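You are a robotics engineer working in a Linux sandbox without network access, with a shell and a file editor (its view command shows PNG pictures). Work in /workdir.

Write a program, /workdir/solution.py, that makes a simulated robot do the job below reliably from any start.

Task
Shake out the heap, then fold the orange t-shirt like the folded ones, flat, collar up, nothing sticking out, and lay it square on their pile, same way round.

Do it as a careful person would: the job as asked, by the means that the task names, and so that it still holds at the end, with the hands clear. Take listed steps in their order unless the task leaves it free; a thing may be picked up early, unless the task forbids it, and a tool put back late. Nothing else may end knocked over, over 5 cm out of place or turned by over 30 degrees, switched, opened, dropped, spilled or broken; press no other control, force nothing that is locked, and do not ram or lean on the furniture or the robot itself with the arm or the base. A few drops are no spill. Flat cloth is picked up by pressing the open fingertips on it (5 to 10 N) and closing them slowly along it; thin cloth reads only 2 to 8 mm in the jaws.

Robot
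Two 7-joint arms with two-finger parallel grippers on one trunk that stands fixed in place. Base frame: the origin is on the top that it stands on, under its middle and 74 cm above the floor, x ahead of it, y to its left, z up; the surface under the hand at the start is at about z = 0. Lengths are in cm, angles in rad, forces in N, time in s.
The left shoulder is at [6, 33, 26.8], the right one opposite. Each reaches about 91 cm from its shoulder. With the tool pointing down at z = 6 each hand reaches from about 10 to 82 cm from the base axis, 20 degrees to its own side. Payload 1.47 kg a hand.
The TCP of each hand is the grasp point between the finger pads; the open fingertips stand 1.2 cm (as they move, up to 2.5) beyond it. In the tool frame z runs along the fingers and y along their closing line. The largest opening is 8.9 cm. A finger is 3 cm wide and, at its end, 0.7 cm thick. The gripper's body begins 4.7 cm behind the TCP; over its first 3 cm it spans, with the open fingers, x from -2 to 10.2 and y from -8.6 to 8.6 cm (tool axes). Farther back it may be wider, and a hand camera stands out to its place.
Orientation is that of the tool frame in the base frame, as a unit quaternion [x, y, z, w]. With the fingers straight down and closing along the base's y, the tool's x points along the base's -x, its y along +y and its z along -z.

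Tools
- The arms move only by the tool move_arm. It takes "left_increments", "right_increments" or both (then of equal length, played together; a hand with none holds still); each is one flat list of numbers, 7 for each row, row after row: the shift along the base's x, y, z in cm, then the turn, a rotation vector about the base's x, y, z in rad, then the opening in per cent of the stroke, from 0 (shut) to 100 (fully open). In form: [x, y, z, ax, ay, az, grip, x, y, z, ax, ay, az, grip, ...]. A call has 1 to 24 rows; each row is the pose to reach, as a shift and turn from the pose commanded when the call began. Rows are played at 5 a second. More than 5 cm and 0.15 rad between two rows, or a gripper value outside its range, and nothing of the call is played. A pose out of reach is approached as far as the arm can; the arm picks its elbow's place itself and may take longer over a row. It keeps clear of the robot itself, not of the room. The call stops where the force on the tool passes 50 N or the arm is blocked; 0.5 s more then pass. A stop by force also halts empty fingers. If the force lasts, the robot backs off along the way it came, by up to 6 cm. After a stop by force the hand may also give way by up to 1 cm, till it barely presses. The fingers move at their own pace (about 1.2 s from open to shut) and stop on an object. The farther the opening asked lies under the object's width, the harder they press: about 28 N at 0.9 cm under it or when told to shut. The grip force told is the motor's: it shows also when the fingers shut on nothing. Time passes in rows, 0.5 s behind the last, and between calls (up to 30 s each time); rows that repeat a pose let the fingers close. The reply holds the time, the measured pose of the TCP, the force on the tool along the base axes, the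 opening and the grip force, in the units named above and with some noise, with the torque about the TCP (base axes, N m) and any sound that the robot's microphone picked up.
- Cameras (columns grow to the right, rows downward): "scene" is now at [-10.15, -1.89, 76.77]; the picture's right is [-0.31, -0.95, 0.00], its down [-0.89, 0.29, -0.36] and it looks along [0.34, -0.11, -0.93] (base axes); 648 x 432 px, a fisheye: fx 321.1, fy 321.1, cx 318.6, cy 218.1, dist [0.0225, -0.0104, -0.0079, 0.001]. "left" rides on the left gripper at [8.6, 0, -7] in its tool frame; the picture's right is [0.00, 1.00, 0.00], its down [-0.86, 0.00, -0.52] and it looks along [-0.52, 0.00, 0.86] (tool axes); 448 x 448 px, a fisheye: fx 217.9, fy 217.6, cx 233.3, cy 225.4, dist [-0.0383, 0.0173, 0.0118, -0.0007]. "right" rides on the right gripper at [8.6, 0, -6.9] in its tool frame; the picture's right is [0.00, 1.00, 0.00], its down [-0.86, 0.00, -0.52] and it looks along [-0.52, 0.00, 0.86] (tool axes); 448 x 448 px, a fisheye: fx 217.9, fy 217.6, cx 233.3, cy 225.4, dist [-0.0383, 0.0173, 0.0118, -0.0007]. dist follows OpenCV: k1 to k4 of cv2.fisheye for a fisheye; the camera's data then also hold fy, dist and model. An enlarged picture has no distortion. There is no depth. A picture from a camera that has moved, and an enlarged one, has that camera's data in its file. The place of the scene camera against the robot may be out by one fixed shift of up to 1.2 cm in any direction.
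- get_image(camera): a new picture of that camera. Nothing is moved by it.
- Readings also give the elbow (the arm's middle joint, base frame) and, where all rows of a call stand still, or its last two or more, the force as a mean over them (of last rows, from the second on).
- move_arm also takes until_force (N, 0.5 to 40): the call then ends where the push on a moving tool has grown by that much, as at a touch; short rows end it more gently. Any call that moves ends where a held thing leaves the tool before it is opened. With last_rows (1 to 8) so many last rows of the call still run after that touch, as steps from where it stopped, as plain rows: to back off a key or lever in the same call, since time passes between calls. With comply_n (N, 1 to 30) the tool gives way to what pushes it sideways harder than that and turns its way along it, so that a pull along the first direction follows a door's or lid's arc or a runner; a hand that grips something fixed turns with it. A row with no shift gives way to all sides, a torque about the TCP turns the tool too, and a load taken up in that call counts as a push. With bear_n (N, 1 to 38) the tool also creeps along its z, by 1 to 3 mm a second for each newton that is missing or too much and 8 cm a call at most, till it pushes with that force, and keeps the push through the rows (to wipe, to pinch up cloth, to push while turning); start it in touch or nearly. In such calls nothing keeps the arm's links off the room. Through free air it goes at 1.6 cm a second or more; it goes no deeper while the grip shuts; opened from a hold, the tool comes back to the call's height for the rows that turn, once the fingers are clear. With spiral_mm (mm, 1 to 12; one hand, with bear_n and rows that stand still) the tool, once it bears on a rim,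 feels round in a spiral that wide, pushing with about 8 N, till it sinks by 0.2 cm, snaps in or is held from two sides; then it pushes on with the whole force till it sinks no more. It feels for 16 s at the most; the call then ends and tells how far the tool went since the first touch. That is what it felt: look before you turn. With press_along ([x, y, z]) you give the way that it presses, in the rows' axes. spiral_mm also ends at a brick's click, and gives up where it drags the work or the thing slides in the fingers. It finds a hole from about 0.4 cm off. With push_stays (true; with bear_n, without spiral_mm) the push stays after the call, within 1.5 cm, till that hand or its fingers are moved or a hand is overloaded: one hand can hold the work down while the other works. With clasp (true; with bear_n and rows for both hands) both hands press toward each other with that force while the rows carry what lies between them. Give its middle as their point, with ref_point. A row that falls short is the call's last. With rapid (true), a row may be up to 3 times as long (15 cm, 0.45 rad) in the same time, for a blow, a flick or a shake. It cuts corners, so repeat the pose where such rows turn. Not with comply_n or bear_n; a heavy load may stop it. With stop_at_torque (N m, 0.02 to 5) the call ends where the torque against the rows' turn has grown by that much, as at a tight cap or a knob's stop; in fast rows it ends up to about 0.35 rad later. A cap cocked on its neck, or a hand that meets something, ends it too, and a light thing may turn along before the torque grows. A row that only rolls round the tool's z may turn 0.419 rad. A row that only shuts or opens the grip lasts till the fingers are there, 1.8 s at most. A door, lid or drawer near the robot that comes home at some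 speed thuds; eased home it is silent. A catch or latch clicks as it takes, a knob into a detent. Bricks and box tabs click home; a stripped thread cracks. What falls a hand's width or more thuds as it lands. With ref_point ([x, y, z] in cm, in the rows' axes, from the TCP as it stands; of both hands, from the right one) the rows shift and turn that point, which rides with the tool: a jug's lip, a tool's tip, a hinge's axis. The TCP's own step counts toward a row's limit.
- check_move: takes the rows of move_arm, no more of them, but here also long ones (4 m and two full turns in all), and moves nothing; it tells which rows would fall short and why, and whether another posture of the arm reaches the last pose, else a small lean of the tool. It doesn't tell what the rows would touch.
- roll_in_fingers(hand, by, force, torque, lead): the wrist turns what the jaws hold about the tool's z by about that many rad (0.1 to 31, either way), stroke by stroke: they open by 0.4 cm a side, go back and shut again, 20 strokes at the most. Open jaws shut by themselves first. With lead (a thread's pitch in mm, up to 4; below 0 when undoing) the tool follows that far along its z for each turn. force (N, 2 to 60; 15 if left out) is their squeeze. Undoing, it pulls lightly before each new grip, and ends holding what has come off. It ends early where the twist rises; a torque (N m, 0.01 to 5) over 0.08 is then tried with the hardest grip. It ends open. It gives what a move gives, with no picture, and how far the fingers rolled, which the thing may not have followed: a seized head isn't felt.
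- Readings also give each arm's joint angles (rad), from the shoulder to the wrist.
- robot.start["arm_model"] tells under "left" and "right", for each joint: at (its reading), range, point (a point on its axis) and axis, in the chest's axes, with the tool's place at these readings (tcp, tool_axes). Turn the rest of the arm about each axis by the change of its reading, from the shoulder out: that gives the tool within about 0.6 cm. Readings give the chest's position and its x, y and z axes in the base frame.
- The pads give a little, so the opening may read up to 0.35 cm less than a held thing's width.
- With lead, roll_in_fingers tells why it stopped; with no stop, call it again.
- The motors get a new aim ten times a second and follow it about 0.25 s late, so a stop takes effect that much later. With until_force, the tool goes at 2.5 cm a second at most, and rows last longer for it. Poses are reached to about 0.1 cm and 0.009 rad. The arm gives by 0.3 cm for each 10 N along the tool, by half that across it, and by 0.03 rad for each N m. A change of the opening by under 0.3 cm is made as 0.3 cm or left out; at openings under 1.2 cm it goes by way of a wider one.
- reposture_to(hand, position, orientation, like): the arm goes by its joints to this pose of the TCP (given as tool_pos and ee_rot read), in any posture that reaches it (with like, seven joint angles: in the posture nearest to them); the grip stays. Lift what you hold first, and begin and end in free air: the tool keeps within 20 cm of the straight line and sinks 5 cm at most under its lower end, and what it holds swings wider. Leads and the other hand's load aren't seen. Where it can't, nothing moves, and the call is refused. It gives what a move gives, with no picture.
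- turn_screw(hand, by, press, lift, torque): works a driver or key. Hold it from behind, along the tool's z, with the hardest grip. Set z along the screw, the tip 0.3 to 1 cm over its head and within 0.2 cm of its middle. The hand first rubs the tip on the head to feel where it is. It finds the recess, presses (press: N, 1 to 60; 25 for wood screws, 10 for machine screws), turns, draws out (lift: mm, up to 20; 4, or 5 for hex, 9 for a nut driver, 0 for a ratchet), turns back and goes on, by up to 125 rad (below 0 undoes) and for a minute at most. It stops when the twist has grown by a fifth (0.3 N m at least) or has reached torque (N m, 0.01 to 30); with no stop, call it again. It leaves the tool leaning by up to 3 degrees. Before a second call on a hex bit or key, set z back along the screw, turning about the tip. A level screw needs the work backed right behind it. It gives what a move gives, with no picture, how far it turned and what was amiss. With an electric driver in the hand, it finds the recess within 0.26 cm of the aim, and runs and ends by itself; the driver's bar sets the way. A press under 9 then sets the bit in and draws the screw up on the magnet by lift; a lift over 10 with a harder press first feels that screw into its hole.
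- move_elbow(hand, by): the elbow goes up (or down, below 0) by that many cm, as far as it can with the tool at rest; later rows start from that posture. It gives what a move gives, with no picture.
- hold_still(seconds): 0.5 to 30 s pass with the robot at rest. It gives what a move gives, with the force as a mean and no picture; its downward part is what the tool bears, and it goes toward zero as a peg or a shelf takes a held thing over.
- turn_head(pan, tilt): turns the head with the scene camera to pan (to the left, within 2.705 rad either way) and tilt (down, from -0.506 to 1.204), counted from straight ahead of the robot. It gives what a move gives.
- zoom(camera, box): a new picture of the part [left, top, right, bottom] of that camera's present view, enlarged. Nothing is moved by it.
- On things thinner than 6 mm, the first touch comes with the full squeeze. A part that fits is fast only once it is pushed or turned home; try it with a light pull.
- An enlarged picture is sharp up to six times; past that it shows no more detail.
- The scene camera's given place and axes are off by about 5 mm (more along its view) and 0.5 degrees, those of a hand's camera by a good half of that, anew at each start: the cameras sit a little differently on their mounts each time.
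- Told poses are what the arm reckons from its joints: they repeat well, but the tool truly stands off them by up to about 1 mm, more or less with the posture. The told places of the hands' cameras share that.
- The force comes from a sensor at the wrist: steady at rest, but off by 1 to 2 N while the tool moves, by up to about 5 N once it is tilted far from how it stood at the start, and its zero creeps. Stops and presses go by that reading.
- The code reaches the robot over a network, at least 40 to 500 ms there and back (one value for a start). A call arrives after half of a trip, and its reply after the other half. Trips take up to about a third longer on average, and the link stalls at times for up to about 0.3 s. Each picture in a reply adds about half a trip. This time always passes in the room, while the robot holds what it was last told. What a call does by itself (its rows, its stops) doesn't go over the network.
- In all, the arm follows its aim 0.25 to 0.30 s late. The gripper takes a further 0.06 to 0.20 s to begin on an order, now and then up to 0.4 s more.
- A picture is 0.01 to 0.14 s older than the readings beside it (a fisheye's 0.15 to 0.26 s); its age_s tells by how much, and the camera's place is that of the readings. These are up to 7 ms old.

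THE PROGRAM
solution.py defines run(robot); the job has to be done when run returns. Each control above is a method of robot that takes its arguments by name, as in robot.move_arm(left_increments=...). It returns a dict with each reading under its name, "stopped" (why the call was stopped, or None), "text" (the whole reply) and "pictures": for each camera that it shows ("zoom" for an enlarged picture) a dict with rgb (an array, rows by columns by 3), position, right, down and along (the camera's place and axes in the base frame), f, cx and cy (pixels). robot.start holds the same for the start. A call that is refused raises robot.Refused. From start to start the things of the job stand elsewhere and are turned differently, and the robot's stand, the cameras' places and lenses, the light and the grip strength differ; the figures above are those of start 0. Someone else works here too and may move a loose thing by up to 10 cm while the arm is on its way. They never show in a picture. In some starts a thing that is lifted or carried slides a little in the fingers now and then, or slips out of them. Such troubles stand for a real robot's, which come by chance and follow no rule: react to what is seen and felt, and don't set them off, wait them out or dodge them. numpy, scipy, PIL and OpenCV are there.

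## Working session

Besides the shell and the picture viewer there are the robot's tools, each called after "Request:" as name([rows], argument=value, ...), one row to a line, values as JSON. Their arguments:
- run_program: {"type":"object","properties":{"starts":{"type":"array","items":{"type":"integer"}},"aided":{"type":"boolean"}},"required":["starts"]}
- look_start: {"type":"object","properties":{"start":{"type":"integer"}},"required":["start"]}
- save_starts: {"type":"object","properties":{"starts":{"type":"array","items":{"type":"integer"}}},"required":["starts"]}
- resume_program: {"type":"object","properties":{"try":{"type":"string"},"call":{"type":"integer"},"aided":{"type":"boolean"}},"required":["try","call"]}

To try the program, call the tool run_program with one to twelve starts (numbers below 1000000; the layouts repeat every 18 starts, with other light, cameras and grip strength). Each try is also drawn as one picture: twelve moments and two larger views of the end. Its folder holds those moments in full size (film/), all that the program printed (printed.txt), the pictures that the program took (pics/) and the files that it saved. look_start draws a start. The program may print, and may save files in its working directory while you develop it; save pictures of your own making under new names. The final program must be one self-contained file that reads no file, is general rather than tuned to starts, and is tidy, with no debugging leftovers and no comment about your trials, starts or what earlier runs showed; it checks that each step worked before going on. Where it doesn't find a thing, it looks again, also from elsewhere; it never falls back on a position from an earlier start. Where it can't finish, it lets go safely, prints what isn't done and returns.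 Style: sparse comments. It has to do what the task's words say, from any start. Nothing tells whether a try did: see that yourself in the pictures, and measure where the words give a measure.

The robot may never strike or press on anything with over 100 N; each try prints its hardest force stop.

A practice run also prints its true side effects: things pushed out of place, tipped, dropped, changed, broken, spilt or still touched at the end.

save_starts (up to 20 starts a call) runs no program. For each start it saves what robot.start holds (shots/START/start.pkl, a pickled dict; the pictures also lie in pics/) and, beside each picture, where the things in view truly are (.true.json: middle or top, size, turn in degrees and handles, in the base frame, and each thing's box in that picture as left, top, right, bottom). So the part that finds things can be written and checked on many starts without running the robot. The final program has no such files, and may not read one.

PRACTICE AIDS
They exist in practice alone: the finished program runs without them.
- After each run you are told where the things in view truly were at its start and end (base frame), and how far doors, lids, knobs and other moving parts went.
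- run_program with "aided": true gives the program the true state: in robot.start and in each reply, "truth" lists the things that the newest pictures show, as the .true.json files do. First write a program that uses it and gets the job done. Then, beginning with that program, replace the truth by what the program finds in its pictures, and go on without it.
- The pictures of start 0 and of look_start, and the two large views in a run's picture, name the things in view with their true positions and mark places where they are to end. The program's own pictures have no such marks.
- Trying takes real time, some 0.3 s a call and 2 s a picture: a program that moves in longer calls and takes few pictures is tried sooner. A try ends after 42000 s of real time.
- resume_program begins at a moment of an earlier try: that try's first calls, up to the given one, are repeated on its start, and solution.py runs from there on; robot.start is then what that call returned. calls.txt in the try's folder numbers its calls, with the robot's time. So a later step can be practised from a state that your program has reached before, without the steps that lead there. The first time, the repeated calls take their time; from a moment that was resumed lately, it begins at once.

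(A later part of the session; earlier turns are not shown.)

View /workdir/pics/m.png

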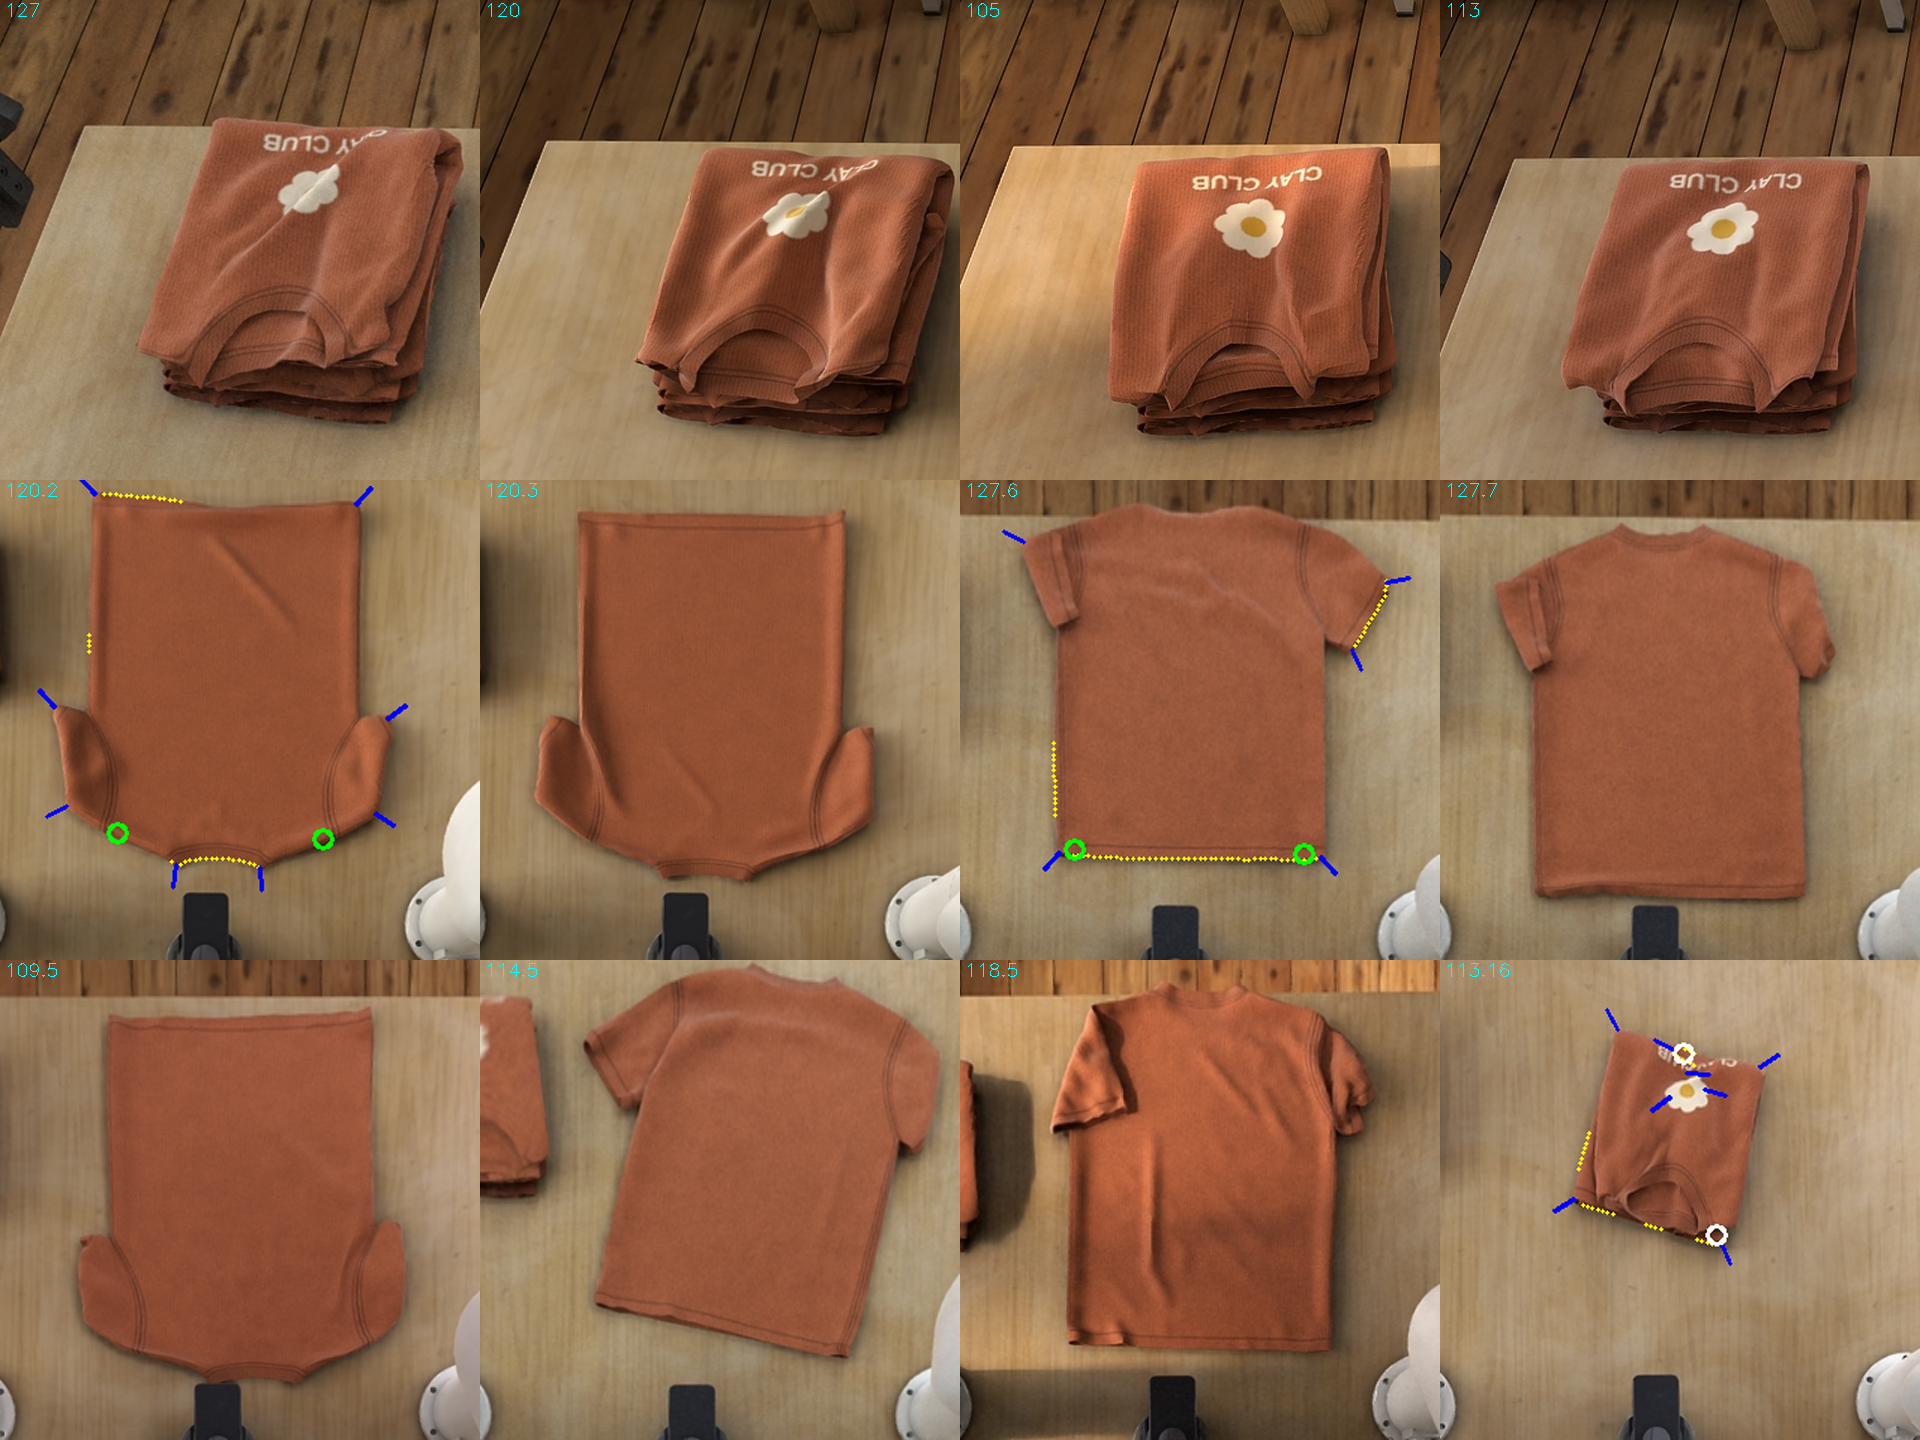

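```bash
cd /workdir && ls dev && wc -l dev/base.py dev/shape.py dev/work.py dev/exp3.py dev/log.py && cat dev/base.py
```

```text
base.py
base_old.py
base_r11.py
base_r12.py
build.sh
carry.py
dry.py
exp1.py
exp2.py
exp3.py
fake.py
fake2.py
fake3.py
fin.py
fin2.py
last.py
log.py
log.txt
pin2.py
pin3.py
pinches.py
probe.py
replay.py
retry.sh
shape.py
shape_r11.py
shape_r12.py
sheet.py
solution_r11.py
solution_r12.py
solution_r13.py
t1.py
t2.py
t3.py
t4.py
t5.py
t6.py
t7.py
t8.py
t9.py
work.py
work_old.py
work_r11.py
work_r12.py
  261 dev/base.py
  153 dev/shape.py
  489 dev/work.py
   43 dev/exp3.py
   79 dev/log.py
 1025 total
import time
from itertools import combinations
import numpy as np
import cv2
from scipy import ndimage
from scipy.spatial import cKDTree
from scipy.spatial.transform import Rotation as Rot

HANDS = ("left", "right")
SIDE = {"left": 1, "right": -1}
OTHER = {"left": "right", "right": "left"}
PI = np.pi
UP = np.array([0, 0, 1.0])
TIP = 2.5 * UP
PLUMB = np.zeros(3)
STROKE = 0.0888
PPC, X_TOP, Y_LEFT, ROWS, COLS = 5, 78.0, 74.0, 400, 750
GRID = np.stack(np.meshgrid(X_TOP - np.arange(ROWS) / PPC, Y_LEFT - np.arange(COLS) / PPC, indexing="ij"), -1)


def vec(p, z):
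    return np.array([p[0], p[1], z], float)


def unit(v):
    return np.asarray(v, float) / (np.linalg.norm(v) + 1e-9)


def perp(v):
    return np.array([-v[1], v[0]])


def angle(v):
    return np.arctan2(v[1], v[0])


def heading(a):
    return np.array([np.cos(a), np.sin(a)])


def wrap(a):
    return (a + PI) % (2 * PI) - PI


def to_px(p):
    p = np.asarray(p, float)
    return np.stack([(Y_LEFT - p[..., 1]) * PPC, (X_TOP - p[..., 0]) * PPC], -1)


def to_xy(q):
    q = np.asarray(q, float)
    return np.stack([X_TOP - q[..., 1] / PPC, Y_LEFT - q[..., 0] / PPC], -1)


def disc(cm):
    n = 2 * int(round(cm * PPC)) + 1
    return cv2.getStructuringElement(cv2.MORPH_ELLIPSE, (n, n))


def morph(mask, op, cm):
    return cv2.morphologyEx(mask.astype(np.uint8), op, disc(cm)) > 0


def project(pic, pts):
    d = np.asarray(pts, float) - np.asarray(pic["position"])
    x, y, z = d @ np.asarray(pic["right"]), d @ np.asarray(pic["down"]), d @ np.asarray(pic["along"])
    if pic.get("model") == "fisheye":
        r = np.hypot(x, y) + 1e-9
        t = np.arctan2(r, z)
        k, t2 = pic["dist"], t * t
        s = np.where(t < 1.3, t * (1 + t2 * (k[0] + t2 * (k[1] + t2 * (k[2] + t2 * k[3])))) / r, 1e3)
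    else:
        s = 1 / np.maximum(z, 1e-3)
    return np.stack([pic["cx"] + pic["f"] * x * s, pic["cy"] + pic.get("fy", pic["f"]) * y * s], -1)


def top_view(pic, z):
    uv = project(pic, np.dstack([GRID, np.full((ROWS, COLS), z)])).astype(np.float32)
    return cv2.remap(pic["rgb"], uv[..., 0], uv[..., 1], cv2.INTER_LINEAR)


def chroma(rgb, blur=0.8):
    v = np.log(cv2.GaussianBlur(rgb.astype(np.float32), (0, 0), blur) + 3)
    return v[..., 0] - v[..., 1], v[..., 1] - v[..., 2]


def wood_level(rgb, where):
    red, yellow = chroma(rgb)
    ok = where & (rgb[..., 1] > 35) & (red < 0.38) & (yellow > 0.15)
    return float(np.median(red[ok])), float(np.median(yellow[ok]))


def find_table(rgb):
    core = (GRID[..., 0] > 22) & (GRID[..., 0] < 52) & (np.abs(GRID[..., 1]) < 48)
    r0, y0 = wood_level(rgb, core)
    red, yellow = chroma(rgb, 1.2)
    wood = morph((np.abs(red - r0) < 0.085) & (np.abs(yellow - y0) < 0.11) & (rgb[..., 1] > 35), cv2.MORPH_OPEN, 0.8)
    labels, n = ndimage.label(wood)
    keep = np.flatnonzero(np.bincount(labels[core], minlength=n + 1)[1:] > 20 * PPC**2) + 1
    wood = np.isin(labels, keep)
    sides = []
    for axis, sign, span in ((0, 1, (-50, 50)), (1, 1, (25, 52)), (1, -1, (25, 52))):
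        reach = np.where(wood, sign * GRID[..., axis], -1e3).max(axis)
        along = GRID[0, :, 1] if axis == 0 else GRID[:, 0, 0]
        ok = (along > span[0]) & (along < span[1]) & (reach > 0)
        t, d = along[ok], reach[ok]
        tries = [(np.sum(np.abs(d - k * t - c) < 0.4), k, c) for k in np.linspace(-0.03, 0.03, 7) for c in (d - k * t)[::6] if c > d.max() - 14]
        _, k, c = max(tries)
        near = np.abs(d - k * t - c) < 0.5
        sides.append(np.polyfit(t[near], d[near], 1))
    x, y = GRID[..., 0], GRID[..., 1]
    inset = np.minimum.reduce([np.polyval(sides[0], y) - x, np.polyval(sides[1], x) - y, np.polyval(sides[2], x) + y])
    return inset, float(sides[0][1]), float(np.polyval(sides[1], 40)), -float(np.polyval(sides[2], 40))


def blobs(mask, least=25):
    labels, n = ndimage.label(mask)
    sizes = np.bincount(labels.ravel())[1:]
    return [labels == i + 1 for i in np.argsort(-sizes) if sizes[i] > least * PPC**2]


def area(mask):
    return mask.sum() / PPC**2


def outline(mask):
    cs, _ = cv2.findContours(mask.astype(np.uint8), cv2.RETR_EXTERNAL, cv2.CHAIN_APPROX_NONE)
    return to_xy(max(cs, key=len)[:, 0])


def down(yaw, lean=PLUMB):
    return Rot.from_rotvec(lean) * Rot.from_rotvec([0, 0, yaw]) * Rot.from_quat([0, 1, 0, 0])


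def split(rot, guess):
    """The yaw (nearest to a guess) and the lean that `down` turns into this orientation."""
    z = -rot.apply(UP)
    lean = unit(np.cross(UP, z)) * np.arccos(np.clip(z[2], -1, 1))
    y = (Rot.from_rotvec(-lean) * rot).apply([0, 1, 0])
    return guess + wrap(np.arctan2(-y[0], y[1]) - guess), lean


def touch_height(grip, lean):
    """Height of the tip point when the fingers, this far open and leaning, meet the table."""
    return 1.5 * np.sin(np.linalg.norm(lean)) - 1.3 * (grip / 100) ** 3


class Chain:
    def __init__(self, model, chest):
        self.at, self.range = np.array(model["at"]), np.array(model["range"])
        self.point, self.axis = np.array(model["point"]) + chest, np.array(model["axis"])
        self.tcp, self.axes = np.array(model["tcp"]) + chest, np.array(model["tool_axes"]).T

    def forward(self, q):
        R, t, points, axes = np.eye(3), np.zeros(3), [], []
        for p, a, d in zip(self.point, self.axis, q - self.at):
            points.append(R @ p + t)
            axes.append(R @ a)
            Q = cv2.Rodrigues(a * d)[0]
            R, t = R @ Q, R @ (p - Q @ p) + t
        return R @ self.tcp + t, R @ self.axes, np.array(points), np.array(axes)

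    def solve(self, pos, rot, q):
        """Joint angles for a pose, with the third joint kept as in q; also the error left."""
        q, goal = np.array(q, float), rot.as_matrix()
        for _ in range(40):
            p, R, points, axes = self.forward(q)
            err = np.r_[pos - p, 25 * cv2.Rodrigues(goal @ R.T)[0].ravel()]
            if np.linalg.norm(err) < 0.05:
                break
            J = np.hstack([np.cross(axes, p - points), 25 * axes]).T
            J[:, 2] = 0
            dq = J.T @ np.linalg.solve(J @ J.T + 2 * np.eye(6), err)
            q = np.clip(q + dq * min(1, 0.5 / np.abs(dq).max()), self.range[:, 0] + 0.04, self.range[:, 1] - 0.04)
        return q, np.linalg.norm(err)


class Arms:
    def __init__(self, robot):
        self.robot, self.r = robot, robot.start
        self.grip = {h: 0.0 if self.r[h + "_grasp_force"] > 5 else min(self.r[h + "_opening"] / STROKE, 100) for h in HANDS}
        self.yaw = {h: PI * SIDE[h] for h in HANDS}
        self.chain = {h: Chain(MODEL(robot)[h], np.array(self.r["chest position"])) for h in HANDS}

    def pos(self, h):
        return self.r[h + "_tool_pos"] + self.rot(h).apply(TIP)

    def rot(self, h):
        return Rot.from_quat(self.r[h + "_ee_rot"])

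    def azimuth(self, h, p):
        return angle(np.asarray(p)[:2] - self.chain[h].point[0, :2])

    def attitude(self, h):
        return split(self.rot(h), self.yaw[h])

    def yaw_for(self, h, p, closing, like=PI):
        """The wrist turn that closes along a direction, nearest to `like` within the wrist's range."""
        mid = self.azimuth(h, p) + SIDE[h] * like
        return mid + wrap(2 * (angle(closing) - PI / 2 - mid)) / 2

    def slack(self, h, p, lean):
        """How far the wrist is inside the arm's inner and outer reach."""
        axis = Rot.from_rotvec(lean).apply(UP)
        d = p + 27.2 * axis - self.chain[h].point[0]
        along = d @ axis
        reach = np.hypot(along, np.linalg.norm(d - along * axis) - 7.6)
        return min(reach - 14.5, 62.5 - reach)

    def lean_for(self, h, points, axis, like=PLUMB):
        """The lean, changed as little as may be about an axis, with which the hand reaches all the points."""
        tries = [like + vec(unit(axis) * t, 0) for t in sorted(np.arange(-0.9, 0.91, 0.05), key=abs)]
        return max(tries, key=lambda lean: min(0, *(self.slack(h, p, lean) for p in points)))

    def reposture(self, h, pos, yaw):
        az, tcp = self.azimuth(h, pos), pos - down(yaw).apply(TIP)
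        like = self.chain[h].solve(tcp, down(yaw), [-SIDE[h] * az, 0, 0, 2, 0, 1, SIDE[h] * (yaw - az) - PI])[0]
        self.r = self.robot.reposture_to(hand=h, position=tcp.tolist(), orientation=down(yaw).as_quat().tolist(), like=like.tolist())
        self.yaw[h] = yaw

    def holds(self, h):
        return self.grip[h] == 0 and self.r[h + "_opening"] > 0.1

    def play(self, rows, **kw):
        """rows: for each hand a list of (position, yaw, grip, lean). Tells whether all of them were played."""
        n = len(next(iter(rows.values())))
        size = int(np.ceil(n / np.ceil(n / 24)))
        for i in range(0, n, size):
            part, args = {h: seq[i:i + size] for h, seq in rows.items()}, {}
            for h, seq in part.items():
                p0, r0 = np.array(self.r[h + "_tool_pos"]), self.rot(h).inv()
                poses = [(p, down(yaw, lean), g) for p, yaw, g, lean in seq]
                args[h + "_increments"] = [round(float(v), 4) for p, r, g in poses for v in (*(p - r.apply(TIP) - p0), *(r * r0).as_rotvec(), g)]
            self.r = self.robot.move_arm(**args, **kw)
            for h, seq in part.items():
                _, self.yaw[h], self.grip[h], _ = min(seq[::-1], key=lambda row: round(np.linalg.norm(row[0] - self.pos(h)) + 10 * (down(row[1], row[3]) * self.rot(h).inv()).magnitude()))
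            if self.r["stopped"] or any(np.linalg.norm((seq[-1][0] - self.pos(h))[:2 if "bear_n" in kw else 3]) > 2 for h, seq in part.items()):
                return False
        return True

    def go(self, ways, step=4.4, turn=0.13, hold=0, **kw):
        """ways: for each hand a list of (position, yaw, grip, lean); None or a missing entry keeps the value."""
        rows, cur = {h: [] for h in ways}, {}
        for h in ways:
            yaw, lean = self.attitude(h)
            cur[h] = [self.pos(h), yaw, self.grip[h], lean]
        for k in range(len(next(iter(ways.values())))):
            nxt, n = {}, 1
            for h in ways:
                nxt[h] = [c if v is None else np.asarray(v, float) for c, v in zip(cur[h], list(ways[h][k]) + [None] * 3)]
                swing = np.hypot(nxt[h][1] - cur[h][1], np.linalg.norm(nxt[h][3] - cur[h][3])) + 0.3 * abs(nxt[h][1] - cur[h][1]) * np.linalg.norm(nxt[h][3] + cur[h][3])
                n = max(n, int(np.ceil(np.linalg.norm(nxt[h][0] - cur[h][0]) / step)), int(np.ceil(swing / turn)))
            for h in ways:
                for i in range(1, n + 1):
                    p, yaw, g, lean = (a + (b - a) * i / n for a, b in zip(cur[h], nxt[h]))
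                    rows[h].append((p, float(yaw), float(g), lean))
            cur = nxt
        return self.play({h: seq + seq[-1:] * hold for h, seq in rows.items()}, **kw)

    def fast(self, ways, step=13, **kw):
        return self.go(ways, step=step, turn=0.4, rapid=True, **kw)
```

```bash
cd /workdir && cat dev/shape.py
```

```text
HALF = np.array([(0, 0), (18.25, 0), (18.25, 29.7), (22.1, 28.1), (28.1, 38.1), (15.5, 46.0), (6.3, 50.3), (3.5, 49.1), (0, 48.8)])
SIDE_SEAM, LENGTH, CUFF = HALF[1, 0], HALF[:, 1].max(), HALF[3:5].mean(0)
COLLAR_TO_DAISY = 18.2
SHAKE = (6, -5, -5, 6) * 2 + (0,)


def trace(poly, step=1.0):
    """Evenly spaced points round a closed polygon."""
    poly = np.vstack([poly, poly[:1]])
    s = np.r_[0, np.cumsum(np.linalg.norm(np.diff(poly, axis=0), axis=1))]
    return np.stack([np.interp(np.arange(0, s[-1], step), s, c) for c in poly.T], -1)


SHIRT = trace(np.vstack([HALF, HALF[-2:0:-1] * [-1, 1]]))


def sample(image, p):
    c, r = np.moveaxis(np.round(to_px(p)).astype(int), -1, 0)
    return image[np.clip(r, 0, ROWS - 1), np.clip(c, 0, COLS - 1)]


def paint(poly):
    return cv2.fillPoly(np.zeros((ROWS, COLS), np.uint8), [np.round(to_px(poly)).astype(np.int32)], 1) > 0


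def centre(mask):
    return GRID[mask].mean(0)


class Frame:
    """Axes on the table: b along the direction `turn`, a across it."""

    def __init__(self, origin, turn):
        self.lay(origin, turn)

    def lay(self, origin, turn):
        self.o, self.turn = np.asarray(origin, float), turn
        self.v = heading(turn)
        self.u = -perp(self.v)

    def at(self, a, b):
        return self.o + np.multiply.outer(a, self.u) + np.multiply.outer(b, self.v)

    def of(self, p):
        return np.stack([(p - self.o) @ self.u, (p - self.o) @ self.v], -1)

    def fit(self, model, edge, blind):
        """The frame that lays the model on the edge, and each model point's miss (0 where hidden)."""
        tree, f = cKDTree(edge), self
        for soft in np.repeat((4, 2, 1, 0.6), 8):
            p = f.at(*model.T)
            d, i = tree.query(p)
            w = ~sample(blind, p) / (1 + (d / soft) ** 2) ** 2 + 1e-9
            cp, cq = np.average(p, 0, w), np.average(edge[i], 0, w)
            a, b = p - cp, edge[i] - cq
            t = np.arctan2(w @ (a[:, 0] * b[:, 1] - a[:, 1] * b[:, 0]), w @ (a * b).sum(1))
            f = Frame(cq + (f.o - cp) * np.cos(t) + perp(f.o - cp) * np.sin(t), f.turn + t)
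        p = f.at(*model.T)
        return f, tree.query(p)[0] * ~sample(blind, p)


class View:
    """A picture laid out on the plane at height z, and what in it is cloth or robot."""

    def __init__(self, pic, z, inset, margin=0.5):
        rgb, eye = top_view(pic, z), np.asarray(pic["position"])
        ground = eye[:2] + (GRID - eye[:2]) * eye[2] / (eye[2] - z)
        self.seen = morph(rgb.max(2) > 8, cv2.MORPH_ERODE, 0.4) & (sample(inset, ground) > margin)
        r0, y0 = wood_level(rgb, self.seen)
        self.red, yellow = chroma(rgb)
        orange = morph(self.seen & (rgb[..., 0] > 14) & (self.red > r0 + 0.21), cv2.MORPH_OPEN, 0.3)
        bright = self.seen & (rgb[..., 1] > 0.7 * np.median(rgb[self.seen & ~orange, 1]))
        white = self.seen & (rgb[..., 1] > 70) & (self.red + yellow < r0 + y0 - 0.2)
        self.robot = morph(morph(white & ~ndimage.binary_fill_holes(orange), cv2.MORPH_OPEN, 2), cv2.MORPH_DILATE, 1)
        ink = bright & (white | (self.red - yellow > r0 - y0 + 0.15)) & morph(orange, cv2.MORPH_DILATE, 2.5) & ~self.robot
        self.cloth = ndimage.binary_fill_holes(orange | morph(orange | ink, cv2.MORPH_OPEN, 0.6))

    def daisy(self, mask):
        """Middle of the print on a piece of cloth, if it shows."""
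        pale = (self.red < np.median(self.red[mask]) - 0.27) & morph(mask, cv2.MORPH_ERODE, 0.6)
        found = blobs(morph(ndimage.binary_fill_holes(pale), cv2.MORPH_OPEN, 1), 6)
        return centre(found[0]) if found else None

    def piece(self, p):
        """The piece of cloth nearest to a point, and its print."""
        found = blobs(self.cloth, 100)
        if not found:
            return None, None
        mask = min(found, key=lambda m: np.linalg.norm(centre(m) - p))
        return mask, self.daisy(mask)


class Packet(Frame):
    """A folded shirt: the origin is its middle and b runs from the collar to the fold."""

    def __init__(self, mask, spot):
        hull = paint(cv2.convexHull(outline(mask).astype(np.float32))[:, 0])
        mask = mask | hull & (np.linalg.norm(GRID - spot, axis=-1) < 10)  # the lettering can pass for table
        edge = trace(outline(mask), 0.3)
        turn = -np.radians(cv2.minAreaRect(to_px(edge).astype(np.float32))[2])
        o = centre(mask)
        turn += np.round(wrap(angle(spot - o) - turn) / (PI / 2)) * PI / 2
        for _ in range(3):
            self.lay(o, turn)
            ab, at, slope = self.of(edge), np.zeros((2, 2)), []
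            for axis in (0, 1):
                for k, sign in enumerate((-1, 1)):
                    t, d = ab[(sign * ab[:, axis] > 0) & (np.abs(ab[:, 1 - axis]) < 0.75 * np.abs(ab[:, 1 - axis]).max())].T[[1 - axis, axis]]
                    at[axis, k] = np.median(d)
                    slope.append(np.polyfit(t, d, 1)[0] * (2 * axis - 1))
            o, turn = self.at(*at.mean(1)), turn + np.median(slope)
        self.lay(o, turn)
        self.size = at[:, 1] - at[:, 0]
        beyond = (np.abs(self.of(edge)) - self.size / 2).max(1)
        self.bulge, self.dent, self.spot = beyond.max(), -np.percentile(beyond, 8), self.of(spot)


class Rim:
    """The outline of a crumpled shirt: its convex corners, and where a stitched hem runs along it."""
    STEP = 0.25

    def __init__(self, mask, pic):
        self.edge = edge = ndimage.gaussian_filter1d(trace(outline(mask), self.STEP), 1.5, axis=0, mode="wrap")
        chord = lambda n: (edge - np.roll(edge, n, 0)) / (np.linalg.norm(edge - np.roll(edge, n, 0), axis=1, keepdims=True) + 1e-6)
        inward = (chord(4) - chord(-4))[:, ::-1] * [-0.5, 0.5]
        inward *= 1 if sample(mask, edge + inward).mean() > 0.5 else -1
        across = edge[:, None] + inward[:, None] * np.arange(0.6, 2.35, 0.1)[:, None]
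        uv = project(pic, np.dstack([across, np.full(across.shape[:2], 0.4)])).astype(np.float32)
        shade = cv2.remap(np.log(pic["rgb"][..., 0].astype(np.float32) + 5), uv[..., 0], uv[..., 1], cv2.INTER_LINEAR)
        shade = ndimage.gaussian_filter1d(shade, 2, axis=0, mode="wrap")
        line = (np.minimum(shade[:, :-8], shade[:, 8:]) - shade[:, 4:-4]).max(1)
        self.stitched = ndimage.median_filter(line, 15, mode="wrap") > 0.04
        self.out = chord(16) + chord(-16)
        self.sharp = sharp = np.linalg.norm(self.out, axis=1) * ((self.out * inward).sum(1) < 0)
        self.corners = np.flatnonzero((sharp == ndimage.maximum_filter1d(sharp, 33, mode="wrap")) & (sharp >= min(0.65, 0.8 * sharp.max())))

    def run(self, i, n):
        """The longest stitched stretch within n steps from point i."""
        labels, _ = ndimage.label(self.stitched[(i + np.sign(n) * np.arange(abs(n))) % len(self.edge)])
        return np.bincount(labels)[1:].max(initial=0) * self.STEP

    def on_hem(self, i):
        """Whether a stitched edge longer than a cuff ends at this corner."""
        return max(self.run(i, 70), self.run(i, -70)) > 14

    def hem(self, i, j):
        """How much of the straight edge between two corners is bottom hem."""
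        half = len(self.edge) // 2
        n, d = (j - i + half) % len(self.edge) - half, np.linalg.norm(self.edge[i] - self.edge[j])
        run = self.run(i, n)
        return run / d if 24 < d < 39.5 and abs(n) * self.STEP < 1.25 * d and run > 14 else 0
```

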